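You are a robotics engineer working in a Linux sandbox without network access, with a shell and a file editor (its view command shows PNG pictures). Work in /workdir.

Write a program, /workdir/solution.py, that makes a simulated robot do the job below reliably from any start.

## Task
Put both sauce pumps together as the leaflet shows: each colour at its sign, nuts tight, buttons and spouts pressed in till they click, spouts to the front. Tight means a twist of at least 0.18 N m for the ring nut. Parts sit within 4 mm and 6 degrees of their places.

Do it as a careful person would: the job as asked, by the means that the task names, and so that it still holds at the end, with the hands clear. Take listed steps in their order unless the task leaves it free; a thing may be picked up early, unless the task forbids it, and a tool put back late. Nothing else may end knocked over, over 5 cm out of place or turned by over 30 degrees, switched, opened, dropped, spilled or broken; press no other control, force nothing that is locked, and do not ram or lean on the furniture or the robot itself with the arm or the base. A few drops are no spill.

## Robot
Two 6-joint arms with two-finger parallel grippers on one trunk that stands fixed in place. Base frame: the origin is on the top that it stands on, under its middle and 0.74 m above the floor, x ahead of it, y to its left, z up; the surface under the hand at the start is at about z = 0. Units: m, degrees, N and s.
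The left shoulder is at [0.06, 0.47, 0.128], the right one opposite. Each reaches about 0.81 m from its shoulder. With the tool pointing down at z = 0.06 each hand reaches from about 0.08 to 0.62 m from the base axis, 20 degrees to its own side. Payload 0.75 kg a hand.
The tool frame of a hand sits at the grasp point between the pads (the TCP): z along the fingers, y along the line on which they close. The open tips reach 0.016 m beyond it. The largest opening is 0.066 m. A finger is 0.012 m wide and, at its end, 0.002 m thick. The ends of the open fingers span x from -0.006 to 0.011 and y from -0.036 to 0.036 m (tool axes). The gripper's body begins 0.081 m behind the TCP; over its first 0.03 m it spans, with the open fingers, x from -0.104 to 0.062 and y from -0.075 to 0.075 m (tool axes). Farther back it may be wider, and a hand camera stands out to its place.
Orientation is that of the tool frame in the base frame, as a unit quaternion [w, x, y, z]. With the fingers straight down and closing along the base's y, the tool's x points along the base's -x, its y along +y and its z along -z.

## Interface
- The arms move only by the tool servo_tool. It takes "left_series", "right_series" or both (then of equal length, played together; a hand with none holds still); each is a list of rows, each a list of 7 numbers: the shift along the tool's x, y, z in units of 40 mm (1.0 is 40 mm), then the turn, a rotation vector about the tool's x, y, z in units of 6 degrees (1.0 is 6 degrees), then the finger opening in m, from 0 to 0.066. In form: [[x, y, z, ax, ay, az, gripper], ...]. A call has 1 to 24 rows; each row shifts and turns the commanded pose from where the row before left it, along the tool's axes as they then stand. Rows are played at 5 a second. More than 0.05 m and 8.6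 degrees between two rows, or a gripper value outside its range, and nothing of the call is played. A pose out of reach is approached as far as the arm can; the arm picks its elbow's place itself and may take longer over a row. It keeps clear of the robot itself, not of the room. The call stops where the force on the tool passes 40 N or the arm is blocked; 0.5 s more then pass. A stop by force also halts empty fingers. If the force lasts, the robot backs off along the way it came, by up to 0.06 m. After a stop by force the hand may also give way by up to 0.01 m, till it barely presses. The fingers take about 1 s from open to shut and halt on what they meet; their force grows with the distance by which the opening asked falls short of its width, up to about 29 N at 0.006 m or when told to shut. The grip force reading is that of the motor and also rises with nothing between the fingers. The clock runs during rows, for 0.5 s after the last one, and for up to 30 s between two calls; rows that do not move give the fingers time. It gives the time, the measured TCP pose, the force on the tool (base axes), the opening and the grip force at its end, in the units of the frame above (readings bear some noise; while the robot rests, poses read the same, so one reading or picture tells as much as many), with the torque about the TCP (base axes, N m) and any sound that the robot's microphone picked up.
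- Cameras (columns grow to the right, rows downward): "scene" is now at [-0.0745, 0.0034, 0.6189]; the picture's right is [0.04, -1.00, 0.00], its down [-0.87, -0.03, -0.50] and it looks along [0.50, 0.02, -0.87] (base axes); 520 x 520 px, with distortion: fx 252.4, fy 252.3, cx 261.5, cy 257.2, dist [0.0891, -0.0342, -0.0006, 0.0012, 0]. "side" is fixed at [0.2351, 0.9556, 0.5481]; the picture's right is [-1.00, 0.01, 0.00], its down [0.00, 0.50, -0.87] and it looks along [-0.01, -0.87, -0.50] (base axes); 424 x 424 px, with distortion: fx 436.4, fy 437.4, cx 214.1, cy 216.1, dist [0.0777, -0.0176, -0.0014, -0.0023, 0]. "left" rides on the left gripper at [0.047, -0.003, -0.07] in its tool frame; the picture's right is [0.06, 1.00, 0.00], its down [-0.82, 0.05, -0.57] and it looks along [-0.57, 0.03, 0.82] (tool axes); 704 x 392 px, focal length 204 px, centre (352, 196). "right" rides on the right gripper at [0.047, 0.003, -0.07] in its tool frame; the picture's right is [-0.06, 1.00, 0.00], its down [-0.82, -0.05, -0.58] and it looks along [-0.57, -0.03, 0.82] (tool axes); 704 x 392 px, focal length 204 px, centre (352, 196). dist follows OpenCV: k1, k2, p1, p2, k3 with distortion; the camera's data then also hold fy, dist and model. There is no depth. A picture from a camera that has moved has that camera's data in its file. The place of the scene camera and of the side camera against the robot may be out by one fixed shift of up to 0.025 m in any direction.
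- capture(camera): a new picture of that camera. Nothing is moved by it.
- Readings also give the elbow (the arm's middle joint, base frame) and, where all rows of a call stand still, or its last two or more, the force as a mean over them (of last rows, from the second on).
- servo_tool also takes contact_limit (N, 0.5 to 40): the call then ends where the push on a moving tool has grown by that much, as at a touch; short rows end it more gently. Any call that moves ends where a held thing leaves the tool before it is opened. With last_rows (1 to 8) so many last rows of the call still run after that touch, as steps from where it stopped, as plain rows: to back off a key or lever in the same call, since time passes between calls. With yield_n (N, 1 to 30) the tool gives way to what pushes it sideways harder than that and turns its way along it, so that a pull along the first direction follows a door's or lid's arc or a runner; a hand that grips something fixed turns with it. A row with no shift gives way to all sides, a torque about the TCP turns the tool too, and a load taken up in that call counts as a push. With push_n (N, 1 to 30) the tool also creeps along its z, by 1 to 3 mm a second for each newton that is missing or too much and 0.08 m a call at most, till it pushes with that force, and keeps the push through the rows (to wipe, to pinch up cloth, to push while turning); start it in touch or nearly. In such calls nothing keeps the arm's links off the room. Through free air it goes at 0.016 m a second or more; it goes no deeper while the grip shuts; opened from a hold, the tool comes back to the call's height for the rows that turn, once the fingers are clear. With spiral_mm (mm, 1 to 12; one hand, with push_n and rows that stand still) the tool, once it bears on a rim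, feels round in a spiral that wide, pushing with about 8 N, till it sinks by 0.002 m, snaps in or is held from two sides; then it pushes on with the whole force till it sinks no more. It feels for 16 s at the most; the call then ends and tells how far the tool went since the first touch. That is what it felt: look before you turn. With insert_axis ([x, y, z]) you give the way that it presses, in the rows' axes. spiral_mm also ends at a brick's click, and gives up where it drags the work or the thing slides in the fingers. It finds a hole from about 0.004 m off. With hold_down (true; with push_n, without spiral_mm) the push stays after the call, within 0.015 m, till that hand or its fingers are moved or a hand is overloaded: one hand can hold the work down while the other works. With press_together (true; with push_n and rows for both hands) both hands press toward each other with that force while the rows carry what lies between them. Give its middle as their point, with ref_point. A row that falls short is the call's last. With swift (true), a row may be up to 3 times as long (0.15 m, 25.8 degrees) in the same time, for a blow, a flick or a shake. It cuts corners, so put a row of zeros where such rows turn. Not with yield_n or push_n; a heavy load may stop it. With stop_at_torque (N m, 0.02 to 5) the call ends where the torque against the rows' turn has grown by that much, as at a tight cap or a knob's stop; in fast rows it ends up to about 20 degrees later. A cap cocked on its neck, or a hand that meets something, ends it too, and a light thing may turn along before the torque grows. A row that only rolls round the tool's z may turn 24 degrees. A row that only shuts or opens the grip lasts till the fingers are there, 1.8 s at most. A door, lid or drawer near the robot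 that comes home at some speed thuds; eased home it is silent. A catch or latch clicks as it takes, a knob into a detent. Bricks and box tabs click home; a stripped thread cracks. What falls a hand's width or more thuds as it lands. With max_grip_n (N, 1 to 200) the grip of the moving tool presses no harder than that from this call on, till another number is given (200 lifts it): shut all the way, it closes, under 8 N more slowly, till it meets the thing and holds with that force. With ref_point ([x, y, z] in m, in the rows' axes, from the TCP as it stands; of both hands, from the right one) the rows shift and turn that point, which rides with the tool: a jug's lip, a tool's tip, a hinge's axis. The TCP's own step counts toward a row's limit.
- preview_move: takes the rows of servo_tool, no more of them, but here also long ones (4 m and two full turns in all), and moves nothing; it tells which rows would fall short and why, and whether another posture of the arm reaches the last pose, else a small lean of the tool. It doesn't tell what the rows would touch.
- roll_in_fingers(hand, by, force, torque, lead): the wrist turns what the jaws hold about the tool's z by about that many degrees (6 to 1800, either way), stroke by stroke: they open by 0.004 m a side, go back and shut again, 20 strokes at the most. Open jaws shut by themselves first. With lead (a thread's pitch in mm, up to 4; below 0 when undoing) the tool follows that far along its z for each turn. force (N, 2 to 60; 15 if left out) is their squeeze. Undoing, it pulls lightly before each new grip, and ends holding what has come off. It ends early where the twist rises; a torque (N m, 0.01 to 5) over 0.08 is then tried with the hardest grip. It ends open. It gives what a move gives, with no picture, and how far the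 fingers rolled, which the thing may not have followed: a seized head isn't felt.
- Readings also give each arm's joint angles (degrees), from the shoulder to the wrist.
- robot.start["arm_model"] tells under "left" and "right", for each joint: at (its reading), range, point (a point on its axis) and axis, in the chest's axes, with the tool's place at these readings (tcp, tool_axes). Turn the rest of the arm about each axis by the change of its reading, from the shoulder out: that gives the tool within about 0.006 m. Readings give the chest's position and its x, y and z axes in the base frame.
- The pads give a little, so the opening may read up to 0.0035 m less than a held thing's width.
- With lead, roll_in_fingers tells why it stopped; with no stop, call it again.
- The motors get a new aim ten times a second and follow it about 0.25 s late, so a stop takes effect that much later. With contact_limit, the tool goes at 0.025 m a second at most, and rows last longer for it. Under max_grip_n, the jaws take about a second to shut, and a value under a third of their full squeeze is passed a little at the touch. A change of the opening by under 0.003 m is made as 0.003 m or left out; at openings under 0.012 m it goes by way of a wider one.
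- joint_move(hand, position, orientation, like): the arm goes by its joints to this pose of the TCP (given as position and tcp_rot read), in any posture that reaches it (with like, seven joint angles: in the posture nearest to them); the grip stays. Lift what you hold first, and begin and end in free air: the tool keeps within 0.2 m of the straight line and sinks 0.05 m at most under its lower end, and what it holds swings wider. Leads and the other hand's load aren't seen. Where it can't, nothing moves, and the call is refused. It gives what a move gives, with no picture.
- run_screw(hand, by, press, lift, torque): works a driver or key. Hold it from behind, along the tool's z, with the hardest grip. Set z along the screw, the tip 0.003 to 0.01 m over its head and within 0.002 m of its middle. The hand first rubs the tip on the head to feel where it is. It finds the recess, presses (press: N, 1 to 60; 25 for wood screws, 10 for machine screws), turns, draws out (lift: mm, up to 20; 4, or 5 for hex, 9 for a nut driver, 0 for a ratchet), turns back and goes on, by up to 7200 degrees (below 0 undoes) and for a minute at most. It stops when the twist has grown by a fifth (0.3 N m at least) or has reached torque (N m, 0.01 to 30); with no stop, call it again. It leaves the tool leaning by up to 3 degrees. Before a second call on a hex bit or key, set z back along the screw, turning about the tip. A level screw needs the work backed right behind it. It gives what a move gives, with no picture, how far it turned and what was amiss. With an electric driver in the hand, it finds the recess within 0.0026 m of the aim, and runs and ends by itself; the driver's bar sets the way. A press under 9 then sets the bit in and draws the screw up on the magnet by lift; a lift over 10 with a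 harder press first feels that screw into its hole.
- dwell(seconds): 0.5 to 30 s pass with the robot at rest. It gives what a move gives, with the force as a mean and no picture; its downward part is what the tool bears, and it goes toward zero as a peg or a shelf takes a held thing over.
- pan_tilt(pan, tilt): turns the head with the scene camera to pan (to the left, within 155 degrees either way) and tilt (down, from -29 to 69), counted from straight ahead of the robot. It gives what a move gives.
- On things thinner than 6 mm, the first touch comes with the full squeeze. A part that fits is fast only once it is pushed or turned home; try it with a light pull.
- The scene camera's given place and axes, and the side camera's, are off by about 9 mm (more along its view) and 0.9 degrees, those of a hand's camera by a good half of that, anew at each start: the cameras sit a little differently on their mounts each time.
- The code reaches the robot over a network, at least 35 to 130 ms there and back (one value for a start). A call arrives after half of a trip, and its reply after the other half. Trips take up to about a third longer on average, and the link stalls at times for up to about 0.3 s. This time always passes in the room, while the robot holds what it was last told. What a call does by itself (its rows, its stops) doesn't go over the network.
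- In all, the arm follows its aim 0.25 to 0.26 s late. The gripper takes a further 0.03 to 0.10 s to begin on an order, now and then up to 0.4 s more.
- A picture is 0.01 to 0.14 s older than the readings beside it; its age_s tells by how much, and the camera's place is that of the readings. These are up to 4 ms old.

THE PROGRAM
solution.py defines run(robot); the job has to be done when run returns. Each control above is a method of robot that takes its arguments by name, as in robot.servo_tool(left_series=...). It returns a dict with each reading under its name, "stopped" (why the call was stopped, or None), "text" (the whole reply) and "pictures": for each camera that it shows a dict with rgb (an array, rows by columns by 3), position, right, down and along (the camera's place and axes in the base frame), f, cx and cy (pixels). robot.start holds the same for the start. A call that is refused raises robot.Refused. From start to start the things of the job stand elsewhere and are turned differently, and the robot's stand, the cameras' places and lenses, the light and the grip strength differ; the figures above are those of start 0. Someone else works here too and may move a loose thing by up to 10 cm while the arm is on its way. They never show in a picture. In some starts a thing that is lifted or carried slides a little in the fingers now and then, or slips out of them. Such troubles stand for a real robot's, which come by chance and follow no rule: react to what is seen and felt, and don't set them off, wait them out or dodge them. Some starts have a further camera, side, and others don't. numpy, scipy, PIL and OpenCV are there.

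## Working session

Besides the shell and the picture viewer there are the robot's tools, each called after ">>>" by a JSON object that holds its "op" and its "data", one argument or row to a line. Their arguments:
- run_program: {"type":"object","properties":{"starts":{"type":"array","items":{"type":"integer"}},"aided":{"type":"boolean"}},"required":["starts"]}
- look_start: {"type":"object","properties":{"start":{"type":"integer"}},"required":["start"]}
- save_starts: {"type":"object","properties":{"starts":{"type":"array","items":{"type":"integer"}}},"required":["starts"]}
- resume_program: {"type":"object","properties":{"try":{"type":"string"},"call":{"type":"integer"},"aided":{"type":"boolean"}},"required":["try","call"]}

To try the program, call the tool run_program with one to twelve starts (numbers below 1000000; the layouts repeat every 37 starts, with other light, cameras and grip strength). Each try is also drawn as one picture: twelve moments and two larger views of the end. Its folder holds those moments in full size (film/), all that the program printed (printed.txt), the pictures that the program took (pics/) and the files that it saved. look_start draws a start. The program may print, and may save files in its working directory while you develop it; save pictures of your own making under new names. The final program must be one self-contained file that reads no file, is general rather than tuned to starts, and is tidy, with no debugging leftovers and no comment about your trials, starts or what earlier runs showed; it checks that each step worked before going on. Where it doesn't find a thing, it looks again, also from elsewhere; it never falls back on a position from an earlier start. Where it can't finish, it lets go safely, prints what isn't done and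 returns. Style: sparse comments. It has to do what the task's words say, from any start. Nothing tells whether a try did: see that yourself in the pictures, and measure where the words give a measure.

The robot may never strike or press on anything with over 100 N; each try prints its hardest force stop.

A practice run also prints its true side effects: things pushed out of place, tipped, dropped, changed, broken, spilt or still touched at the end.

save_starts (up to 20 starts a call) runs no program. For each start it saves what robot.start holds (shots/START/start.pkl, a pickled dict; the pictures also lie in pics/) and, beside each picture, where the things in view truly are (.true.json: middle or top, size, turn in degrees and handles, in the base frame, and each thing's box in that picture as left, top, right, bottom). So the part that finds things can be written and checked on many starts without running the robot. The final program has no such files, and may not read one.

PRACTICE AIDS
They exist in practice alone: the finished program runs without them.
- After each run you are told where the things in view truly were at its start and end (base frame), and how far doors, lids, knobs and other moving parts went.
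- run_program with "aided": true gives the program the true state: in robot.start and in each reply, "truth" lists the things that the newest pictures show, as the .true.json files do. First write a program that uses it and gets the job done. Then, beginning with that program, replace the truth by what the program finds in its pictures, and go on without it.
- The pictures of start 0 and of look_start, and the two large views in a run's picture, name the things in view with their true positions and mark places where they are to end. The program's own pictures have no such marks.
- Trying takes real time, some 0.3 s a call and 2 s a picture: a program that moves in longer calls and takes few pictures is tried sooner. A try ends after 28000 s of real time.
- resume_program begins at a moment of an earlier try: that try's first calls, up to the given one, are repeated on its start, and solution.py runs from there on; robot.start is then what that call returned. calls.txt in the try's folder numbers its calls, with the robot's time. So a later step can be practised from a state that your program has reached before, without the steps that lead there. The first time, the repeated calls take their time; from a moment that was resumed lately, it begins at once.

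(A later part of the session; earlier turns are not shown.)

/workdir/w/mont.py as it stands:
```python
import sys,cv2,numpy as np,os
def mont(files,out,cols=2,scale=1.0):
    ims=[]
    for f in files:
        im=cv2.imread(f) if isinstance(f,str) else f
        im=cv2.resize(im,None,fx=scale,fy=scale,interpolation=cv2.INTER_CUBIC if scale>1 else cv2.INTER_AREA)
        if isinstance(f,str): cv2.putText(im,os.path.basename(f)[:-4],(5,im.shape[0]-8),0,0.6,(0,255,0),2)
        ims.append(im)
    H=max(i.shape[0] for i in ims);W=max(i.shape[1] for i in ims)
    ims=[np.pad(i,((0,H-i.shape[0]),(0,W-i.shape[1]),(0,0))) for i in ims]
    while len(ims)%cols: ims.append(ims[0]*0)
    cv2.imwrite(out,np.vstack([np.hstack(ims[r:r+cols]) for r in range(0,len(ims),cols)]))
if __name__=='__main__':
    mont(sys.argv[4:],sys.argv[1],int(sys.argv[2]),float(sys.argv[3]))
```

```bash
cd /workdir; cat src/h_plan.py; cat w/e_1.py w/dev.py w/build.sh w/off.py
```

```text
# ---------------------------------------------------------------- planning

# Height on the part at which the pads take it, and its width there.
GRIPS = {'barrel': (0.083, 0.038), 'ball': (0.0, 0.016), 'spring': (0.035, 0.026), 'plunger': (0.045, 0.010),
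         'nut': (0.015, 0.052), 'button': (0.016, 0.038), 'spout': (0.038, 0.010)}
PITCHES = np.array([0, 8, 15, 22, 30, 37, 44, 50, 57, 63, 76, 90, 104])
PITCHES = np.r_[PITCHES, -PITCHES[1:]]
YAWS = np.arange(0, 360, 7.5)
HOVER, HEADROOM = 0.005, 0.022


def upright(thing):
    return thing.R[2, 2] > 0.9


def grip_point(thing):
    height, width = GRIPS[thing.kind.sort]
    if thing.kind.name == 'ball' or not upright(thing):
        return thing.at(min(height, 0.034) * UP) + (0.002 if width < 0.02 else 0) * UP
    return thing.at(height * UP)


def open_for(thing, play=0.018):
    return min(GRIPS[thing.kind.sort][1] + play, OPEN)


def strain(q):
    """Grows as the joints near their limits."""
    return np.exp(-np.minimum(q - JOINT_LOW, JOINT_HIGH - q) / rad(5)).sum(-1)


def appraise(arm, stages, opening, blocks, load=None):
    """The cost of having the arm pass through stages of joint positions; a load counts at the last of them."""
    q = np.array(stages)
    fine = np.isfinite(q).all((0, 2)) & (np.abs(np.diff(q, axis=0)) < 0.6).all((0, 2))
    cost = np.where(fine, strain(q).max(0) + (q[0, :, 5] ** 2 + q[0, :, 3] ** 2) / 40, np.inf)
    for k, stage in enumerate(q):
        left = np.flatnonzero(np.isfinite(cost))
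        if len(left):
            gaps = clearances(*arm.spheres(stage[left], opening, load if k == len(q) - 1 else None), blocks)
            cost[left] += np.where(gaps.min(1) > 0, 2 * np.exp(-gaps / 0.004).sum(1), np.inf)
    return cost


def takes(arm, thing, blocks):
    """The best ways to take a thing, one for each angle against its axis: cost, hand position and axes."""
    ball, turns_freely = thing.kind.name == 'ball', thing.shape.round and upright(thing)
    yaw, pitch = (a.ravel() for a in np.meshgrid(YAWS if turns_freely or ball else [0.0, 180.0], PITCHES))
    R = (np.eye(3) if ball else thing.R) @ hand_down(yaw, pitch)
    pitch, R = pitch[R[:, 2, 2] < -0.5], R[R[:, 2, 2] < -0.5]
    p = grip_point(thing) - R @ PAD
    stages = [arm.solve(p + rise * UP, R) for rise in (0, 0.02, 0.04)]
    cost = appraise(arm, stages + [arm.raised(stages[-1], 0.025)], open_for(thing), blocks) + 2 * (1 + R[:, 2, 2])
    if not thing.shape.round:
        cost += 1.5 * (R[:, :, 0] @ thing.R[:, 0] > 0)
    groups = pitch if turns_freely or ball else np.arange(len(pitch))
    best = [np.flatnonzero(groups == g)[cost[groups == g].argmin()] for g in np.unique(groups)]
    return [(cost[k], p[k], R[k]) for k in sorted(best, key=cost.__getitem__) if np.isfinite(cost[k])]


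class Seat:
    """Where a part is to go: a point of a base, and the heights over it at which the part's origin comes in,
    is let go and rests. axes are the ways in which it may be turned there; rod is a plunger that it goes onto."""

    def __init__(self, base, point, heights, axes=rz(rad(YAWS)), colour=None, rod=None):
        self.base, self.point, self.heights, self.axes, self.colour, self.rod = base, point, heights, axes, colour, rod

    @property
    def entry(self):
        middle = self.base.at(self.point)
        return np.r_[(self.rod.at(PLUNGER.height * UP) if self.rod else middle)[:2], middle[2] + self.heights[0]]

    release, home = (property(lambda self, k=k: self.base.at(self.point) + self.heights[k] * UP) for k in (1, 2))


def headroom(thing):
    return HEADROOM + (0.025 if thing.kind.name == 'nut' else 0)


def puts(arm, held, seat, blocks):
    """The best way to put a held thing on a seat: cost and hand axes."""
    if held.kind.name == 'ball':
        R = hand_down(*(a.ravel() for a in np.meshgrid(YAWS[::2], PITCHES[:10])))
    else:
        R = seat.axes @ held.R.T
    low, high = (arm.solve(origin - R @ held.p, R) for origin in (seat.release, seat.entry + HOVER * UP))
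    cost = appraise(arm, [low, high, arm.raised(high, headroom(held))], open_for(held, 0.008), blocks, held.at(held.shape.cloud))
    tilt = np.arccos(np.clip(-R[:, 2, 2], -1, 1))
    if seat.colour and held.kind.name != 'ball':
        cost += np.where(tilt < rad(46), (tilt / rad(30)) ** 2 * np.where(R[:, 2, 0] > 0, 2, 1), np.inf)
    else:
        cost += tilt ** 2
    return cost.min(), R[cost.argmin()]


def best_carry(arm, thing, ways, seat, blocks):
    """Cost, hand position and axes for taking a thing so that it can be put on a seat."""
    best = np.inf, None, None
    for cost, p, R in ways:
        if cost < best[0]:
            best = min(best, (cost + puts(arm, thing.seen_from(p, R), seat, blocks)[0], p, R), key=lambda way: way[0])
    return best


def overhead(arm, eye, blocks):
    """The cost and the joints for having the hand's camera at eye with the spot below it in view."""
    R = hand_down(*(a.ravel() for a in np.meshgrid(YAWS, [0, -8, -15, -22, -30, -40])))
    q = arm.solve(eye - R @ CAMERA, R)
    cost = appraise(arm, [q], OPEN, blocks) + 0.1 * np.nan_to_num(norm(q - arm.q, axis=1))
    return cost.min(), q[cost.argmin()]


def free_roll(arm, q, blocks):
    """The ends of the longest turn of the last joint in which the hand keeps clear."""
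    rolls = rad(np.arange(-150, 151, 10))
    free = clearances(*arm.spheres(np.c_[np.tile(q[:5], (len(rolls), 1)), rolls], OPEN), blocks).min(1) > 0.015
    if not free.any():
        raise NoWay('there is no room to turn')
    return max(np.split(rolls, np.flatnonzero(np.diff(free)) + 1)[int(not free[0])::2], key=len)[[0, -1]]


def main(robot):
    job=Job(robot)
    if STATE: dev_restore(job,STATE)
    else: job.survey();dbg('SURVEY',{k:job.room.missing(KINDS[k]) for k in WANTED if job.room.missing(KINDS[k])},' '.join('%s%d'%(t.kind.sort[:3],t.score*100) for t in job.room.loose));dev_state(job)
    job.work();job.finish()
    dbg('DONE',job.rig.reply['clock'],job.undone());print('UNDONE',job.undone()[:1])
# ---- development harness
import pickle as _pk, time as _tm, traceback as _tb
np.set_printoptions(precision=2,suppress=True,linewidth=200)
DEV={'calls':[],'views':[],'notes':[]}
_logf=open('dbg.txt','w')
def dbg(*a):
    print(f"[{len(DEV['calls'])+DEV.get('base',0)}]",*a,file=_logf,flush=True)
_call0=Rig.call
def _call(self,tool,**k):
    r=_call0(self,tool,**k)
    DEV['calls'].append((tool,k,{a:b for a,b in r.items() if a not in('pictures','text')}))
    if r.get('stopped'): dbg('  STOP',tool,r['stopped'][:150])
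    ex={a:b for a,b in r.items() if a not in self.robot.start and a not in('taken',) and 'joints allow' not in a}
    ex={a:b for a,b in ex.items() if 'mean' not in a and a!='truth'}
    if ex: dbg('  EXTRA',ex)
    return r
Rig.call=_call
_look0=Arm.look
def _look(self,*a,**k):
    v=_look0(self,*a,**k);v.n=len(DEV['views']);v.call=len(DEV['calls']);v.truth=DEV['calls'][-1][2].get('truth');v.held=self.held and (self.held.kind.name,self.held.p,self.held.R);DEV['views'].append({a:b for a,b in v.__dict__.items() if a in('side','q','opening','f','centre','size','told','C','R','n','call','truth','tag','hand','held')})
    return v
Arm.look=_look
def dev_save():
    import resource;dbg('MEM',resource.getrusage(0).ru_maxrss//1024,'CPU %.0f'%_tm.process_time())
    _pk.dump(DEV,open('log.pkl','wb'))
_shots=[]
def show(v,*things,label=''):
    t=things[0];c=t.at(t.kind.core) if t.kind else t.p;u=v.project(c);s=2 if t.kind else 1;w,h=(352,300)
    if not t.kind: u=np.array([352,120.])
    u=np.clip(u,[88,75],[616,317]) if t.kind else u
    M=np.array([[-s,0,w/2+s*u[0]],[0,-s,h/2+s*u[1]]]);im=cv2.warpAffine(np.ascontiguousarray(v.rgb[:,:,::-1]),M,(w,h),flags=cv2.INTER_CUBIC)
    for t in things:
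        for q in v.project(t.edges(v,[])[0])@M[:,:2].T+M[:,2]: cv2.circle(im,(int(q[0]*8),int(q[1]*8)),7,(0,255,0),-1,cv2.LINE_AA,3)
    cv2.putText(im,f"{len(_shots)} [{len(DEV['calls'])}] {label}",(3,14),0,.5,(255,255,0),2);cv2.imwrite(f'show{len(_shots):03d}.jpg',im);_shots.append(0)
def dev_state(job):
    rm=job.room
    def enc(t): return None if t is None else (t.kind.name if t.kind else type(t.shape).__name__,t.p,t.R)
    S=dict(off=DEV.get('off'),rows={a.name:a.rows for a in job.arms},stand0=enc(rm.surveyed_stand),arms=[(a.errors,a.opening,a.aim,enc(a.held)) for a in job.arms],stand=enc(rm.stand),floor=rm.floor,trays=[enc(t) for t in rm.trays],
      fixed=[(b.middle,b.half,b.R) for b in rm.fixed],holders=[(b.middle,b.half,b.R) for b in rm.holders],loose=[enc(t) for t in rm.loose],pumps={c:{k:enc(t) for k,t in p.items()} for c,p in job.pumps.items()})
    n=len(DEV['calls'])+DEV.get('base',0);_pk.dump(S,open(f'state{n}.pkl','wb'));dbg('STATE',n)
def dev_restore(job,S):
    def dec(e):
        if e is None: return None
        return Thing(KINDS[e[0]].shape,e[1],e[2],KINDS[e[0]]) if e[0] in KINDS else Thing(globals()[e[0]](),e[1],e[2])
    for a,(e,o,aim,h) in zip(job.arms,S['arms']): a.errors,a.opening,a.aim,a.held=e,o,aim,dec(h);a.grasped=a.held;a.rows=S.get('rows',{}).get(a.name,0)
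    rm=job.room=Room.__new__(Room);rm.stand=dec(S['stand']);rm.stand.score=.5;rm.surveyed_stand=dec(S.get('stand0',S['stand']));rm.floor=S['floor'];rm.trays=[dec(t) for t in S['trays']]
    rm.fixed=[Block(*b) for b in S['fixed']];rm.holders=[Block(*b) for b in S['holders']];rm.loose=[dec(t) for t in S['loose']]
    job.pumps={c:{k:dec(t) for k,t in p.items()} for c,p in S['pumps'].items()};rm.fitted=[t for p in job.pumps.values() for k,t in p.items() if k!='twist']
    for p in job.pumps.values():
        if 'twist' in p: p['twist']=p['nut']
#END_RESTORE
_NM={'barrel':'pump barrel','ball':'valve ball','spring':'pump spring','nut':'ring nut','red button':'red pump button','yellow button':'yellow pump button'}
def _truths():
    T=[c[2]['truth'] for c in DEV['calls'][-40:] if c[2].get('truth')]
    return (T[-1]['things'] if isinstance(T[-1],dict) else T[-1]) if T else []
def _mid(t): return t.at([.0349,0,.0365] if t.kind.name=='spout' else [0,0,(t.shape.height+t.shape.bottom)/2])
def _true(job,thing):
    T=_truths()
    for t in T:
        if t['name']=='sauce stand': DEV['stand']=t
    if 'stand' not in DEV: return None,None
    off=job.room.stand.p-np.r_[DEV['stand']['centre'][:2],.1257]
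    C=[(t,np.array(t['centre'])+off) for t in T if t['name']==_NM.get(thing.kind.name,thing.kind.name)]
    return min(C,key=lambda c:norm(c[1]-_mid(thing))) if C else (None,None)
def dev_error(job,thing):
    t,c=_true(job,thing)
    return '' if t is None else 'ERR %.0f,%.0f,%.0f t%d/%d'%(*((_mid(thing)-c)*1000),between(thing.R[:,2],UP),t['tilt'])
def dev_seated(job,thing,view):
    t,c=_true(job,thing);DEV['views'][-1]['seated']=(thing.kind.name,thing.p,thing.R,job.room.stand.p,job.room.stand.R)
    if t: dbg('   T',t['name'],np.array(t['centre'])*1000,'tilt',t['tilt'],'dyaw %.0f'%((t['yaw']-DEV['stand']['yaw']+180)%360-180),'stand',np.array(DEV['stand']['centre'])*1000,DEV['stand']['yaw'])
#!/bin/bash
# build.sh exp.py [state.pkl] -> dev solution
cd /workdir; cat src/*.py w/dev.py $1 > solution.py
if [ -n "$2" ]; then python3 - "$2" >> solution.py <<'X'
import sys,base64
f=sys.argv[1];print("import base64\nSTATE=_pk.loads(base64.b64decode(%r))\nDEV['base']=%d"%(base64.b64encode(open(f,'rb').read()),int(f.split('state')[-1][:-4])))
X
else echo "STATE=None" >> solution.py; fi
cat >> solution.py <<'X'
def run(robot):
    try: main(robot)
    except Exception:
        dbg(_tb.format_exc());print('EXC',_tb.format_exc()[-50:])
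    finally: dev_save()
X
python3 -m py_compile solution.py
# offline helpers: exec(open('w/off.py').read())
import glob,os,pickle,time,json,sys
for _f in sorted(glob.glob('/workdir/src/*.py')): exec(compile(open(_f).read(),_f,'exec'))
np.set_printoptions(precision=2,suppress=True,linewidth=200)
sys.path.insert(0,'/workdir/w')
from mont import mont
from scipy.optimize import least_squares
def load(run,lazy=False):
    if not os.path.isdir(run): run=sorted(glob.glob('/workdir/runs/'+run))[-1]
    D=pickle.load(open(run+'/log.pkl','rb'))
    files=[f for f in glob.glob(run+'/pics/*.png') if not os.path.basename(f).startswith('000_') and ('left' in f[-10:] or 'right' in f[-10:])]
    files.sort(key=lambda f:int(os.path.basename(f).split('_')[0]))
    files=files[len(files)-len(D['views']):]
    V=[]
    for f,d in zip(files,D['views']):
        v=View.__new__(View);v.__dict__.update(d);v.file=f
        if not lazy: v.rgb=cv2.imread(f)[:,:,::-1].copy()
        V.append(v)
        if not lazy and not hasattr(v,'free'):
            if not hasattr(v,'hand') or getattr(v,'tag','')=='grip': v.other=getattr(v,'hand',None);v.hand=forward(v.side,v.q)[:2];C,R=v.C,v.R;v.C,v.R=v.told;v.free=v.free_mask(8);v.C,v.R=C,R
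            else: v.free=v.free_mask(2)
    D['run']=run
    return D,V
def draw(v,pts,s=1,im=None,col=(0,255,0),line=False):
    if im is None: im=cv2.resize(v.rgb[:,:,::-1],None,fx=s,fy=s,interpolation=cv2.INTER_CUBIC)
    uv=(v.project(np.asarray(pts).reshape(-1,3))+0.5)*s-0.5
    for u in uv:
        if abs(u).max()<1e4: cv2.circle(im,(int(u[0]*8),int(u[1]*8)),6,col,-1,cv2.LINE_AA,3)
    return im
def truth0(s): 
    T={}
    for c in('scene','left','right','side'):
        for t in json.load(open(f'/workdir/shots/{s%37}/pics/000_{c}.true.json'))['things']: T[(t['name'],tuple(t['centre']))]=t
    return list(T.values())
def samp(im,uv):
    uv=uv.astype(np.float32);return cv2.remap(im,uv[...,0].reshape(len(uv),-1),uv[...,1].reshape(len(uv),-1),cv2.INTER_CUBIC,borderMode=cv2.BORDER_REPLICATE)
def fitcirc(VV,c,r,half=None,rng=(5,3,2,1.5,1.5),sign=0,fix=None,verbose=True):
    """half: 'near'/'far' to use only part; sign: +1 brighter outside"""
    x=np.r_[c,r].astype(float);a=np.linspace(0,2*np.pi,72,endpoint=False);e=np.c_[np.cos(a),np.sin(a),0*a]
    for k in rng:
        obs=[]
        for v in VV:
            if not hasattr(v,'fl'): v.fl=cv2.GaussianBlur(v.rgb.astype(np.float32),(0,0),0.6)
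            P=x[:3]+x[3]*e;u=v.project(P);t=unit(v.project(P+1e-4*np.c_[-e[:,1],e[:,0],0*a])-u);n=np.c_[t[:,1],-t[:,0]]
            n*=np.sign(((v.project(P+1e-4*e)-u)*n).sum(1))[:,None]
            s=np.arange(-k-.5,k+.6,0.25);pr=samp(v.fl,u[:,None]+s[None,:,None]*n[:,None])
            g=pr[:,4:]-pr[:,:-4];s=s[2:-2]
            g=norm(g,axis=2) if sign==0 else sign*g.sum(2)
            j=g.argmax(1);ok=(j>0)&(j<len(s)-1)&(g.max(1)>4)&(u[:,1]>3)&(u[:,1]<170)&(u[:,0]>3)&(u[:,0]<700)
            d=(e*unit(v.C-P)).sum(1)
            if half=='near': ok&=d>0.1
            if half=='far': ok&=d<-0.1
            obs.append((v,e[ok],u[ok]+s[j[ok],None]*n[ok],n[ok]))
        def res(y):
            return np.r_[np.concatenate([((v.project(y[:3]+y[3]*ee)-u)*n).sum(1) for v,ee,u,n in obs]),[] if fix is None else [(y[i]-val)*1e5 for i,val in fix.items()]]
        o=least_squares(res,x,loss='cauchy',f_scale=0.4,x_scale=1e-3);x=o.x
    if verbose: print('c',x[:3]*1000,'D %.2f'%(x[3]*2000),'n',len(o.fun),'mad %.2f'%np.median(abs(o.fun)))
    return x
def circ(c,r,n=48):
    a=np.linspace(0,2*np.pi,n,endpoint=False);return np.array(c)+r*np.c_[np.cos(a),np.sin(a),0*a]
def crop(v,p,pts=None,s=4,w=352,h=352,flip=True,cols=None):
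    u=v.project(np.array(p,float));k=-s if flip else s
    M=np.array([[k,0,w/2-k*u[0]],[0,k,h/2-k*u[1]]]);im=cv2.warpAffine(np.ascontiguousarray(v.rgb[:,:,::-1]),M,(w,h),flags=cv2.INTER_CUBIC)
    if pts is not None:
        for q in v.project(np.asarray(pts).reshape(-1,3))@M[:,:2].T+M[:,2]:
            if abs(q).max()<1e4: cv2.circle(im,(int(q[0]*8),int(q[1]*8)),7,(0,255,0),-1,cv2.LINE_AA,3)
    return im
def ortho(v,z,x0,x1,y0,y1,res=0.001,A=np.eye(3),c=np.zeros(3)):
    X,Y=np.meshgrid(np.arange(x0,x1,res),np.arange(y1,y0,-res));P=np.dstack([X,Y,0*X])@A.T+np.r_[c[:2],z]
    u=v.project(P).astype(np.float32);return cv2.remap(np.ascontiguousarray(v.rgb[:,:,::-1]),u[...,0],u[...,1],cv2.INTER_LINEAR)
def loadba(run):
    D,V=load(run);E,CR=pickle.load(open(D['run']+'/ba.pkl','rb'));D['E2']=E
    for v,(C,R) in zip(V,CR): v.C,v.R=C,R
    return D,V
def rzmap(VV,c,rmax,z0,z1,res=0.00025):
    rs=np.arange(0.001,rmax,res);zs=np.arange(z1,z0,-res);a=np.linspace(0,2*np.pi,48,endpoint=False);e=np.c_[np.cos(a),np.sin(a),0*a]
    S=np.zeros((len(zs),len(rs)));N=S*0+1e-9
    for v in VV:
        g=cv2.GaussianBlur(np.sqrt(v.rgb.astype(np.float32)),(0,0),0.6)
        gx,gy=cv2.Sobel(g,-1,1,0,ksize=1),cv2.Sobel(g,-1,0,1,ksize=1)
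        for ee in e:
            P=np.r_[c[:2],0]+rs[None,:,None]*ee+zs[:,None,None]*UP
            u=v.project(P);t=unit(v.project(P+1e-4*np.cross(UP,ee))-u);u=u.astype(np.float32)
            X,Y=(cv2.remap(k,u[...,0],u[...,1],cv2.INTER_CUBIC) for k in (gx,gy))
            n=norm(X*t[...,1:]-Y*t[...,:1],axis=2);al=norm(X*t[...,:1]+Y*t[...,1:],axis=2)
            ok=(u[...,1]>2)&(u[...,1]<150)
            S+=ok*np.sqrt(np.maximum(n-2*al,0));N+=ok
    return S/N,rs,zs
def showrz(S,rs,zs,zref=0,k=3):
    pk=(S==ndimage.maximum_filter(S,7))&(S>0.45*S.max());o=sorted([(round(S[i,j],2),round(rs[j]*1000,1),round((zs[i]-zref)*1000,1)) for i,j in zip(*np.nonzero(pk))])[::-1][:12]
    print(' '.join(f'(r{r} z{z} {s})' for s,r,z in o))
    im=cv2.applyColorMap((S/S.max()*255).astype(np.uint8),cv2.COLORMAP_INFERNO);im=cv2.resize(im,None,fx=k,fy=k)
    res=rs[1]-rs[0]
    for r in range(5,int(rs[-1]*1000),5): cv2.putText(im,str(r),(int((r/1000-rs[0])/res*k)-6,12),0,.4,(255,255,255));cv2.line(im,(int((r/1000-rs[0])/res*k),0),(int((r/1000-rs[0])/res*k),5000),(90,90,90))
    for z in range(-50,200,10):
        y=int((zs[0]-zref-z/1000)/res*k);cv2.line(im,(0,y),(5000,y),(90,90,90));cv2.putText(im,str(z),(0,y),0,.4,(255,255,255))
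    return im
def vplane(v,c,d,s0,s1,z0,z1,k=5,grid=True):
    S,Z=np.meshgrid(np.arange(s0,s1,1/k),np.arange(z1,z0,-1/k));P=np.array(c)+S[...,None]*np.array(d)/1000+Z[...,None]*UP/1000
    u=v.project(P).astype(np.float32);im=cv2.remap(np.ascontiguousarray(v.rgb[:,:,::-1]),u[...,0],u[...,1],cv2.INTER_CUBIC)
    if grid:
      for s in range(-200,200,10):
        for z in range(-200,200,10): cv2.circle(im,(int((s-s0)*k),int((z1-z)*k)),2 if s==0 or z==0 else 1,(0,255,0),-1)
    return im

def loadcal(run):
    D,V=load(run);f=D['run']+'/cal.pkl'
    if not os.path.exists(f):
        S=[v for v in V if not hasattr(v,'tag')][:34]
        for v in S: v.place(np.zeros(15))
        pickle.dump(calibrate(S,match_features(S)),open(f,'wb'))
    D['E'],D['X']=pickle.load(open(f,'rb'))
    for v in V: v.place(D['E'][v.side])
    D['start']=int(D['run'].split('start')[-1]);return D,V
def restore(run,n=None):
    d=sorted(glob.glob('/workdir/runs/*'+run))[-1];fs=sorted(glob.glob(d+'/state*.pkl'),key=lambda f:int(f.split('state')[-1][:-4]))
    f=fs[-1] if n is None else f'{d}/state{n}.pkl'
    src=open('/workdir/w/dev.py').read();exec(src[src.index('def dev_restore'):src.index('#END_RESTORE')],globals())
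    class RB: start=None
    D=pickle.load(open(d+'/log.pkl','rb'));n=int(f.split('state')[-1][:-4])-D.get('base',0);RB.start=[c[2] for c in D['calls'][:n] if 'clock' in c[2]][-1]
    job=Job(RB);dev_restore(job,pickle.load(open(f,'rb')));job.D=D;return job
def dbg(*a): print(*a)
def show(*a,**k): pass
def dev_truth(*a): pass
def dev_error(*a): return ''
def dev_seated(*a): pass
def dev_state(*a): pass
```

```bash
cd /workdir; head -c 29000 src/i_job.py
```

```text
# ---------------------------------------------------------------- the job

STEPS = ('barrel', 'ball', 'spring', 'plunger', 'nut', 'twist', 'button', 'spout')
NECK_TOP, BARREL_TOP, SOCKET_TOP, ROD_TOP = 0.0153, 0.0273, 0.0133, 0.0593
NUT_ROOF, TIGHT_NUT, THREAD_PITCH, TIGHT_TWIST = 0.025, 0.0033, 0.003, 0.48
# Heights of a part's origin over the stand's plate: as it comes in, as it is let go, and at home.
HEIGHTS = {'barrel': (NECK_TOP, -0.055, -0.0647), 'ball': (BARREL_TOP + 0.007, BARREL_TOP + 0.012, -0.0527),
           'spring': (BARREL_TOP, BARREL_TOP - 0.022, -0.0547), 'plunger': (BARREL_TOP, 0.001, -0.0047),
           'nut': (ROD_TOP - NUT_ROOF, 0.0143, 0.0123), 'button': (ROD_TOP, 0.0483, 0.0483), 'spout': (SOCKET_TOP, 0.0, 0.0)}
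CLICKING = ('button', 'spout')
IN_SIGHT, STAND_CLOSE_BY = 0.3, 0.33
DETOUR = 6.0


class Job:
    def __init__(self, robot):
        self.rig = Rig(robot)
        self.arms = self.rig.arms
        self.pumps = {colour: {} for colour in Stand.NECKS}
        self.room, self.doubted, self.dice = None, [], np.random.default_rng(0)
        self.failures = 0

    # ------------------------------------------------------------ looking

    def survey(self):
        views = []
        for arm in self.arms:
            arm.anchor()
            arm.follow(arm.sweep([REST]))
        for arm in self.arms:
            for q in survey_joints(arm.side):
                arm.follow(arm.sweep([q]))
                views.append(arm.look())
            arm.follow(arm.sweep([REST]))
        errors, points = calibrate(views, match_features(views))
        for arm in self.arms:
            arm.errors = errors[arm.side]
        self.room = Room(views, points)

    def look_from(self, arm, places):
        """Pictures from those of the joint positions that the empty hand can safely come to."""
        views, arm.opening = [], OPEN
        for q in places:
            if np.isfinite(q).all() and clearances(*arm.spheres(q[None], OPEN), self.blocks(arm)).min() > 0.015:
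                with contextlib.suppress(NoWay):
                    self.go(arm, q)
                    views.append(arm.look())
        return views

    def look_around(self):
        """Looks over the table anew, from other places each time."""
        free = [arm for arm in self.arms if not arm.held]
        views = [v for arm in free for v in self.look_from(arm, survey_joints(arm.side, self.dice))]
        self.room.find_stand_again(views)
        if free == self.arms:
            self.room.find_parts(views)
        dbg('LOOKED', len(views), {k: self.room.missing(KINDS[k]) for k in WANTED if self.room.missing(KINDS[k])})

    def check_stand(self, view, near, blockers=()):
        """Fits the stand to a close picture, which also makes up for the arm's remaining error at this place."""
        room, stand = self.room, self.room.surveyed_stand
        blockers = [*blockers, *room.fitted]
        guesses = [stand.copy(), shifted(stand, [view], blockers, flat_shifts(0.012))]
        for guess in guesses:
            fit(guess, [view], blockers, [0.002, 0.002, 0.0005, 1e-5, 1e-5, 0.004], (0.002, 0.001, 0.0005, 0.0003), pivot=near)
            guess.score = edge_score(guess, [view], blockers)[0]
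        best = guesses[int(guesses[1].score > guesses[0].score + 0.03)]
        dbg('  stand moved', (best.at((near - stand.p) @ stand.R) - near) * 1000, '%.1f' % deg(turn_of(best.R @ stand.R.T)[2]), 'score %.2f' % best.score);show(view, best)
        room.stand.score = best.score
        if best.score < STAND_CLOSE_BY:
            raise Trouble('the stand is not where it was')
        room.move_stand(best)

    def relocate(self, thing, view):
        """Fits a loose part to a close picture. Returns how far it is from where it was thought to be."""
        blockers, shifts = self.room.blockers(thing), flat_shifts(0.024)
        scores = close_score(thing, view, blockers, shifts) - 4 * norm(shifts, axis=1)
        best = polished(thing.copy(shifts[scores.argmax()]), view, blockers, STANDING)
        dbg('  relocate', (best.p - thing.p) * 1000, 'score %.2f' % best.score);show(view, best)
        if best.score < IN_SIGHT:
            if any(norm(thing.p - p) < 0.006 for p in self.doubted):
                return 0.0
            self.doubted.append(thing.p)
            raise Trouble(f'the {thing.kind.name} is not where it was')
        moved, thing.p, thing.R = norm(best.p - thing.p), best.p, best.R
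        return moved

    def inspect(self, arm, view=None, rise=0.001):
        """Measures how the part sits in the fingers. Returns whether it has slid or swung."""
        self.check_hold(arm)
        if arm.held.kind.name == 'ball':
            return False
        view, before, (p, R) = view or arm.look(), self.in_room(arm), arm.pose
        grasped = arm.grasped.carried_to(p, R)
        now = in_fingers([grasped] + [before] * int(displaced(before, grasped)), view, arm.at(PAD), R[:, 1], rise)
        moved = displaced(now, before)
        dbg('  in hand' + ' MOVED' * int(moved), (now.seen_from(p, R).p - arm.grasped.p) * 1000, deg(turn_of(R.T @ now.R @ arm.grasped.R.T)), 'score %.2f' % now.score, 'width %.1f' % (arm.width * 1000), dev_error(self, now));show(view, now)
        arm.held = now.seen_from(p, R)
        return moved

    def check_seated(self, arm, thing, seat):
        view = arm.look()
        if thing.kind.name in ('barrel', 'ball', 'spring'):
            view, = self.look_from(arm, [overhead(arm, self.room.stand.at(seat.point) + 0.16 * UP, self.blocks(arm))[1]])
        self.check_stand(view, seat.home, [thing])
        thing.p = seat.home
        dbg('  seated', thing.kind.name, edge_score(thing, [view], self.room.blockers(), grid([0], [0], np.arange(-3, 10, 2) / 1000).reshape(-1, 3)));show(view, thing, label='seated');dev_seated(self, thing, view)

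    # ------------------------------------------------------------ moving

    def blocks(self, arm, without=None):
        return self.room.blocks(without) + [b for other in self.arms if other is not arm for b in other.blocks(REST)]

    def go(self, arm, q):
        if np.isnan(q).any():
            raise NoWay('out of reach')
        for other in self.arms:
            if other is not arm and np.abs(other.q - REST).max() > 0.15:
                other.travel(REST, self.room.blocks() + arm.blocks(arm.q))
        arm.travel(q, self.blocks(arm))

    def in_room(self, arm):
        return arm.held.carried_to(*arm.pose)

    def check_hold(self, arm):
        if arm.width < 0.5 * GRIPS[arm.held.kind.sort][1]:
            name, arm.held = arm.held.kind.name, None
            raise Trouble(f'the {name} has left the fingers')

    def take(self, arm, thing, p, R):
        dbg('take', arm.name, thing.kind.name, 'tilt %.0f' % between(R[:, 2], -UP), thing.p, 'lying' * (not upright(thing)))
        wanted = thing.seen_from(p, R)
        arm.opening = open_for(thing)
        self.go(arm, arm.raised(arm.solve(p + 0.04 * UP, R), 0.025))
        if self.relocate(thing, arm.look()) > 0.006:
            return
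        R = thing.R @ wanted.R.T
        p = thing.p - R @ wanted.p
        arm.glide(p + 0.04 * UP, R)
        arm.hone(PAD, p + R @ PAD + 0.04 * UP, R, 0.002, 0.005)
        if arm.glide(p + 0.003 * UP, R, 0.008):
            raise Trouble(f'something is in the way to the {thing.kind.name}')
        miss = arm.hone(PAD, p + R @ PAD, R, 0.001, 0.0015)
        arm.grip(0.0)
        dbg('  miss', miss * 1000, 'width %.1f' % (arm.width * 1000), dev_error(self, thing))
        if abs(arm.width + 0.0015 - GRIPS[thing.kind.sort][1]) > 0.0045:
            arm.grip(open_for(thing))
            raise Trouble(f'the fingers have missed the {thing.kind.name}')
        p, R = arm.pose
        held, point = thing.seen_from(p, R), (grip_point(thing) - p) @ R
        held = held.copy(point * [0, -1, 0])
        if thing.kind.name != 'ball':
            held = held.turned(swing(held.R[:, 2], unit(held.R[:, 2] * [1, 0, 1])), point * [1, 0, 1])
            held = polished(held.carried_to(p, R), arm.look(), [], STANDING, pivot=arm.at(PAD)).seen_from(p, R)
        arm.held = arm.grasped = held
        self.room.loose.remove(thing)
        arm.glide(p + 0.04 * UP, R, 0.006)
        self.inspect(arm)

    def offer(self, arm, seat):
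        """Brings the held part over its seat and looks at both. Returns the hand's axes for going on."""
        for _ in range(3):
            cost, R = puts(arm, arm.held, seat, self.blocks(arm))
            if not np.isfinite(cost):
                raise Trouble('the seat is out of reach')
            q = arm.raised(arm.solve(seat.entry + HOVER * UP - R @ arm.held.p, R), headroom(arm.held))
            if seat.rod:
                # Wide parts hide the rod, so the wrist swings them aside for the look.
                _, axes, _, wrist = forward(arm.side, q)
                axes = axes @ ry(rad(-9))
                aside = inverse(arm.side, wrist + HAND * axes[:, 2], axes, rad(3))
                q = q if np.isnan(aside).any() else aside
            self.go(arm, q)
            view, before = arm.look(), seat.entry
            moved = self.inspect(arm, view)
            if seat.base is self.room.stand:
                self.check_stand(view, seat.entry, [self.in_room(arm)])
            if not moved and norm(seat.entry - before) < 0.006:
                break
        if seat.rod:
            blockers = [self.in_room(arm)] + self.room.blockers(seat.rod)
            fit(seat.rod, [view], blockers, np.r_[0.0003, 0.0003, 0.0002, rad([2, 2, 0.1])])
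            dbg('  rod', (seat.entry - seat.home)[:2] * 1000, 'score %.2f' % edge_score(seat.rod, [view], blockers)[0]);show(view, seat.rod)
        return R

    def level(self, arm, seat, R):
        """The hand's axes near R that turn the held part as its seat wants it."""
        if arm.held.kind.name == 'ball':
            return R
        options = seat.axes @ arm.held.R.T
        return options[np.einsum('nij,ij->n', options, R).argmax()]

    def line_up(self, arm, seat, R, nudge):
        """Holds the part just over its seat, so that the mouth that goes in first is in line."""
        mouth = NUT_ROOF * UP * (arm.held.kind.name == 'nut' and seat.rod is not None)
        goal = seat.entry + nudge + HOVER * UP
        for tries in range(5):
            R = self.level(arm, seat, R)
            if norm(self.in_room(arm).p - goal) > 0.008 or norm(turn_of(R @ arm.pose[1].T)) > rad(3.5):
                q = arm.solve(goal - R @ arm.held.p, R, rad(3))
                if np.isnan(q).any():
                    raise Trouble('the seat is out of reach')
                rise = np.clip(self.in_room(arm).p[2] - goal[2], 0.004, headroom(arm.held) - 0.012)
                arm.follow(arm.sweep([arm.raised(q, rise), q], 0.008))
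            miss = arm.hone(arm.held.at(mouth), goal + mouth, R, 0.0006, 0.0025)
            dbg('  hone', miss * 1000, 'lean %.1f' % between(self.in_room(arm).R[:, 2], UP))
            moved = self.inspect(arm, rise=0.009 if tries else 0.001)
            if not moved and norm((self.in_room(arm).at(mouth) - goal)[:2]) < 0.001 + 0.0003 * tries:
                return R
        raise Trouble('the part does not stay put in the fingers')

    def lower(self, arm, height):
        """Lowers the held part straight down. Returns how far over that height it has come to rest."""
        arm.steer(arm.held.p, np.r_[self.in_room(arm).p[:2], height])
        return self.in_room(arm).p[2] - height

    def sink(self, arm, seat, R):
        """Lowers a part that is lined up. Returns whether it has gone in."""
        gate, sort = seat.entry[2], arm.held.kind.sort
        short = self.lower(arm, gate - 0.008)
        if 0.003 < short < 0.0075:
            short = self.lower(arm, gate - 0.012) - 0.004
        if sort != 'spring':
            self.inspect(arm, rise=0.009)
        dbg('  sunk', (self.in_room(arm).p - seat.entry) * 1000, arm.reading('contact_force'))
        if self.in_room(arm).p[2] > gate - 0.0035:
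            return False
        if sort in CLICKING:
            return True
        if sort == 'nut':
            arm.hone(arm.held.p, np.r_[seat.release[:2], self.in_room(arm).p[2]], R, 0.0008, 0.004)
            self.lower(arm, seat.release[2])
        else:
            arm.glide(seat.release - R @ arm.held.p, R, 0.005)
        dbg('  down', (self.in_room(arm).p - seat.release) * 1000, arm.reading('contact_force'))
        return self.in_room(arm).p[2] < seat.release[2] + 0.005

    def press(self, arm, clicks):
        """Presses the held part down till it clicks; each joint bears its share, so that the push is upright."""
        q = arm.q
        share = -arm.jacobian(q, arm.held.p)[2]
        for depth in np.arange(0.006, 0.045, 0.004):
            if self.rig.clicks > clicks and depth > 0.006:
                break
            stopped = arm.play([arm.command(q + depth * share / (share @ share), np.clip(8 * share, -1, 1))] * 2)
            dbg('  press %.0f' % (depth * 1000), self.in_room(arm).p * 1000, arm.reading('contact_force'), deg(arm.q - q))
            if stopped or arm.reading('contact_force')[2] > 36:
                break
        arm.follow([arm.q])
        return self.rig.clicks > clicks

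    def enter(self, arm, seat):
        """Leads the held part into its seat."""
        R, sort, clicks = self.offer(arm, seat), arm.held.kind.sort, self.rig.clicks
        for nudge in (0 * UP, 0 * UP, *circle(4) * 0.0017):
            R = self.line_up(arm, seat, R, nudge)
            if sort == 'ball':
                return
            inside = self.sink(arm, seat, R)
            if sort in CLICKING and seat.colour and (inside or self.rig.clicks > clicks):
                inside = self.press(arm, clicks)
            if inside:
                return
            dbg('  BLOCKED')
            rise = seat.entry[2] + HOVER - self.in_room(arm).p[2]
            arm.lift(rise) if rise > 0.02 else self.lower(arm, seat.entry[2] + HOVER)
            self.inspect(arm, rise=0.009)
        raise Trouble(f'the {arm.held.kind.name} does not go in')

    def let_go(self, arm):
        self.check_hold(arm)
        thing = self.in_room(arm)
        arm.grip(open_for(thing, 0.012))
        arm.held = None
        arm.lift(0.055)
        return thing

    def fit_part(self, arm, seat):
        self.enter(arm, seat)
        thing = self.let_go(arm)
        thing.p, thing.R = seat.home, swing(thing.R[:, 2], UP) @ thing.R
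        self.room.fitted.append(thing)
        self.pumps[seat.colour][thing.kind.sort] = thing
        self.check_seated(arm, thing, seat)

    def set_down(self, arm, seat):
        if seat.base is self.room.stand:
            self.enter(arm, seat)
        else:
            R = self.level(arm, seat, self.offer(arm, seat))
            arm.glide(seat.entry + HOVER * UP - R @ arm.held.p, R, 0.006)
            arm.hone(arm.held.p, seat.entry + 0.003 * UP, R, 0.003, 0.002)
            self.inspect(arm)
            self.lower(arm, seat.entry[2] - 0.001)
            dbg('  set down', (self.in_room(arm).p - seat.entry) * 1000, 'tilt %.0f' % between(R[:, 2], -UP))
        thing = self.let_go(arm)
        thing.p[2], thing.R = seat.home[2], seat.axes[np.einsum('nij,ij->n', seat.axes, thing.R).argmax()]
        self.room.loose.append(thing)
        self.relocate(thing, arm.look())

    def tighten(self, colour):
        """Screws a nut down in long strokes with a light grip, and twists it tight with a firm one."""
        stand, nut = self.room.stand, self.pumps[colour]['nut']
        spot = Stand.NECKS[colour] + 0.026 * UP
        arm = min(self.arms, key=lambda arm: norm((nut.p - shoulder(arm.side))[:2]))
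        R = hand_down(deg(np.arctan2(*(nut.p - shoulder(arm.side))[1::-1])))
        arm.opening = OPEN
        self.go(arm, arm.raised(arm.solve(stand.at(spot) - R @ PAD, R, rad(10)), 0.06))
        self.check_stand(arm.look(), nut.p)
        pivot = stand.at(spot)
        q = arm.solve(pivot - R @ PAD, R, rad(10))
        start, end = free_roll(arm, q, self.room.fixed)[::-arm.side]
        arm.follow(arm.sweep([arm.raised(q, 0.03)], 0.008))
        arm.hone(PAD, pivot + 0.03 * UP, R, 0.002, 0.005)
        arm.glide(pivot - R @ PAD, R, 0.008)
        dbg('tighten', colour, arm.name, (arm.at(PAD) - pivot) * 1000, deg(arm.q), deg([start, end]))
        if norm(arm.at(PAD) - pivot) > 0.009:
            raise Trouble('the fingers do not come down beside the nut')
        turned, tight = 0.0, False
        while not tight and turned < rad(1600):
            arm.roll(np.r_[q[:5], start], pivot)
            miss = arm.hone(PAD, pivot, arm.pose[1], 0.001, 0.002)
            arm.grip(0.0, 8)
            if self.has_nut(arm):
                pitch = THREAD_PITCH * abs(end - start) / (2 * np.pi)
                stopped = arm.roll(np.r_[arm.q[:5], end], pivot, pitch, rad(6), stop_at_torque=0.13)
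                dbg('  stroke', '%.0f' % deg(turned + abs(arm.q[5] - start)), miss * 1000, (arm.at(PAD) - pivot) * 1000, arm.reading('moment'), 'width %.1f tilt %.1f' % (arm.width * 1000, between(arm.pose[1][:, 2], -UP)))
                tight = stopped and self.cinch(arm)
            turned += max(abs(arm.q[5] - start), rad(120))
            arm.grip(OPEN)
            arm.anchor()
        arm.lift(0.06)
        view = arm.look()
        self.check_stand(view, nut.p)
        heights = np.arange(-0.002, 0.013, 0.001)
        nut.p = stand.at(Stand.NECKS[colour] + TIGHT_NUT * UP)
        scores = edge_score(nut, [view], [], heights[:, None] * UP)
        dbg('  tight', tight, scores);show(view, nut, label='tight');dev_seated(self, nut, view)
        if not tight or heights[scores.argmax()] > 0.0035:
            nut.p = nut.p + heights[scores.argmax()] * UP
            raise Trouble(f'the {colour} pump\'s nut is not down and tight')
        self.pumps[colour]['twist'] = nut

    def has_nut(self, arm):
        return abs(arm.width + 0.001 - GRIPS['nut'][1]) < 0.004

    def cinch(self, arm):
        """Twists on with a firm grip. Returns whether the nut is tight."""
        if self.has_nut(arm):
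            arm.grip(0.0)
        for _ in range(12):
            if not self.has_nut(arm) or arm.servo([[0, 0, 0, 0, 0, 0.2, 0.0]]):
                break
            dbg('    cinch %.1f %.2f' % (deg(arm.q[5]), arm.reading('moment')[2]))
            if arm.reading('moment')[2] > TIGHT_TWIST:
                arm.servo([[0, 0, 0, 0, 0, -0.3, 0.0]])
                return True
        return False

    # ------------------------------------------------------------ deciding

    def seat(self, sort, colour):
        stand, point = self.room.stand, Stand.NECKS[colour]
        if sort == 'spout':
            return Seat(stand, point + Stand.TO_SOCKET, HEIGHTS[sort], (stand.R @ rz(-np.pi / 2))[None], colour)
        return Seat(stand, point, HEIGHTS[sort], colour=colour, rod=self.pumps[colour].get('plunger'))

    def seats(self, thing):
        sort = thing.kind.sort
        return [self.seat(sort, colour) for colour, pump in self.pumps.items()
                if sort not in pump and thing.kind.name in (sort, f'{colour} {sort}')]

    def spots(self, thing):
        """Free places where a part may wait."""
        room = self.room
        if thing.kind.name == 'spout':
            sockets = [Seat(room.stand, seat.point, (SOCKET_TOP, 0.005, 0.002)) for seat in self.seats(thing)]
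            return [seat for seat in sockets if all(norm(t.p - seat.home) > 0.02 for t in room.loose + [thing])]
        points = grid(np.arange(0.1, 0.46, 0.015), np.arange(-0.36, 0.361, 0.015), [room.floor + 0.022]).reshape(-1, 3)
        rims = gap(points - 0.012 * UP, [b for tray in room.trays for b in tray.blocks[:4]])
        tall = [b for b in room.blocks(thing) if b.middle[2] + b.half[-1] > room.floor + 0.02]
        space = np.where(rims > 0.028, np.minimum(gap(points, tall), 0.11), 0) - 0.1 * np.abs(points[:, 1])
        spots = []
        while len(spots) < 10 and space.max() > 0.02:
            point = points[space.argmax()] * [1, 1, 0]
            space[norm((points - point)[:, :2], axis=1) < 0.08] = 0
            spots.append(Seat(Thing(None, point, np.eye(3)), 0 * UP, [room.floor_at(point) - thing.shape.bottom] * 3))
        return spots

    def carries(self, thing, seats):
        """For each seat, the best way there: cost, hand position, hand axes, arm, seat."""
        options = [(arm, self.blocks(arm, thing)) for arm in self.arms]
        options = [(arm, takes(arm, thing, blocks), blocks) for arm, blocks in options]
        return [min(((*best_carry(arm, thing, ways, seat, blocks), arm, seat) for arm, ways, blocks in options),
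                    key=lambda way: way[0]) for seat in seats]

    def detour(self, thing, seat):
        """The best way to set a part down where, and so that, it can be taken on to its seat."""
        best, spots = (np.inf,), self.spots(thing)
        self.room.loose.remove(thing)
        for way in sorted(self.carries(thing, spots), key=lambda way: way[0]):
            if way[0] < best[0]:
                _, p, R, arm, spot = way
                there = Thing(thing.shape, spot.home, puts(arm, thing.seen_from(p, R), spot, self.blocks(arm))[1] @ R.T @ thing.R, thing.kind)
                onward = self.carries(there, [seat])[0][0]
                best = min(best, (way[0] + (onward if upright(thing) else min(onward, 2 * DETOUR)), *way[1:]), key=lambda way: way[0])
        if not np.isfinite(best[0]) and not upright(thing):
            for spot in spots:
                side = 1 if spot.home[1] > 0 else -1
                heading = np.arctan2(*(shoulder(side) - spot.home)[1::-1]) + rad(np.arange(-30, 31, 10))
                spot.axes = rz(heading - np.arctan2(*thing.R[1::-1, 2])) @ thing.R
                spot.heights = np.add(spot.heights, thing.p[2] - self.room.floor_at(thing.at(thing.kind.core)))
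            best = min(self.carries(thing, spots), key=lambda way: way[0], default=best)
            best = (best[0] + 2 * DETOUR, *best[1:])
        self.room.loose.append(thing)
        return best

    def plan(self, sort):
        """The next carry: parts are matched to pumps for the least trouble, and the hardest goes first."""
        things = [t for t in self.room.loose if t.kind.sort == sort]
        if not things:
            raise Trouble(f'a {sort} is not in sight')
        ways = {(thing, way[4].colour): way for thing in things for way in self.carries(thing, self.seats(thing))}
        matches = [pairs for pairs in itertools.combinations(ways, len(things)) if len(set(itertools.chain(*pairs))) == 2 * len(pairs)]
        match = min(matches, key=lambda pairs: sum(min(ways[pair][0], 20) for pair in pairs))
        thing, colour = max(match, key=lambda pair: ways[pair][0])
        way = ways[thing, colour]
        if way[0] > DETOUR and sort != 'ball':
            other = self.detour(thing, way[4])
            dbg('DETOUR?', '%.1f %.1f' % (way[0], other[0]))
            way = other if other[0] + DETOUR < way[0] else way
        dbg('STEP', sort, colour, '%.1f' % way[0], [round(float(w[0]), 1) for w in ways.values()])
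        if not np.isfinite(way[0]):
            raise Trouble(f'there is no way to bring the {thing.kind.name}')
        return thing, *way[1:]

    def nearest(self, arm, seats):
        """The seat that the held part is brought to most easily, or None."""
        costs = [puts(arm, arm.held, seat, self.blocks(arm))[0] for seat in seats]
        return seats[np.argmin(costs)] if np.isfinite(costs).any() else None

    def advance(self, step, colour):
        if step == 'twist':
            return self.tighten(colour)
        arm = next((arm for arm in self.arms if arm.held), None)
        if arm:
            seats = self.seats(arm.held) if self.failures % 2 or step in ('ball', 'spout') else []
            seat = self.nearest(arm, seats) or self.nearest(arm, self.spots(arm.held))
            if not seat:
                raise Trouble(f'there is no place for the {arm.held.kind.name}')
        else:
            thing, p, R, arm, seat = self.plan(step)
            self.take(arm, thing, p, R)
        if arm.held:
            (self.fit_part if seat.colour else self.set_down)(arm, seat)

    def withdraw(self):
        for arm in self.arms:
            if arm.held:
                with contextlib.suppress(Trouble):
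                    self.check_hold(arm)
            if arm.pose[0][2] < 0.25:
                arm.lift(0.05)

    def recover(self):
        self.withdraw()
        if self.room.stand.score < STAND_CLOSE_BY or not any(arm.held for arm in self.arms):
            self.look_around()

    def undone(self):
        return [(step, colour) for step in STEPS for colour, pump in self.pumps.items() if step not in pump]

    def work(self):
        troubled = False
        for _ in range(70):
            left = self.undone()
            if not left or self.failures > 3:
                return
            try:
                if troubled:
                    self.recover()
                troubled = False
                self.advance(*left[0])
            except Trouble as trouble:
                print('Trying again:', trouble);dbg('TROUBLE', trouble)
                troubled, self.failures = True, self.failures + 1
            if self.undone() != left:
                self.failures = 0;dev_state(self)

    def finish(self):
        """Sets down what is still held and takes the hands clear."""
        for arm in self.arms:
            with contextlib.suppress(Trouble):
                if self.undone():
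                    self.withdraw()
                if arm.held and (spot := self.nearest(arm, self.spots(arm.held))):
                    self.set_down(arm, spot)
            with contextlib.suppress(Trouble):
                self.go(arm, REST)
```

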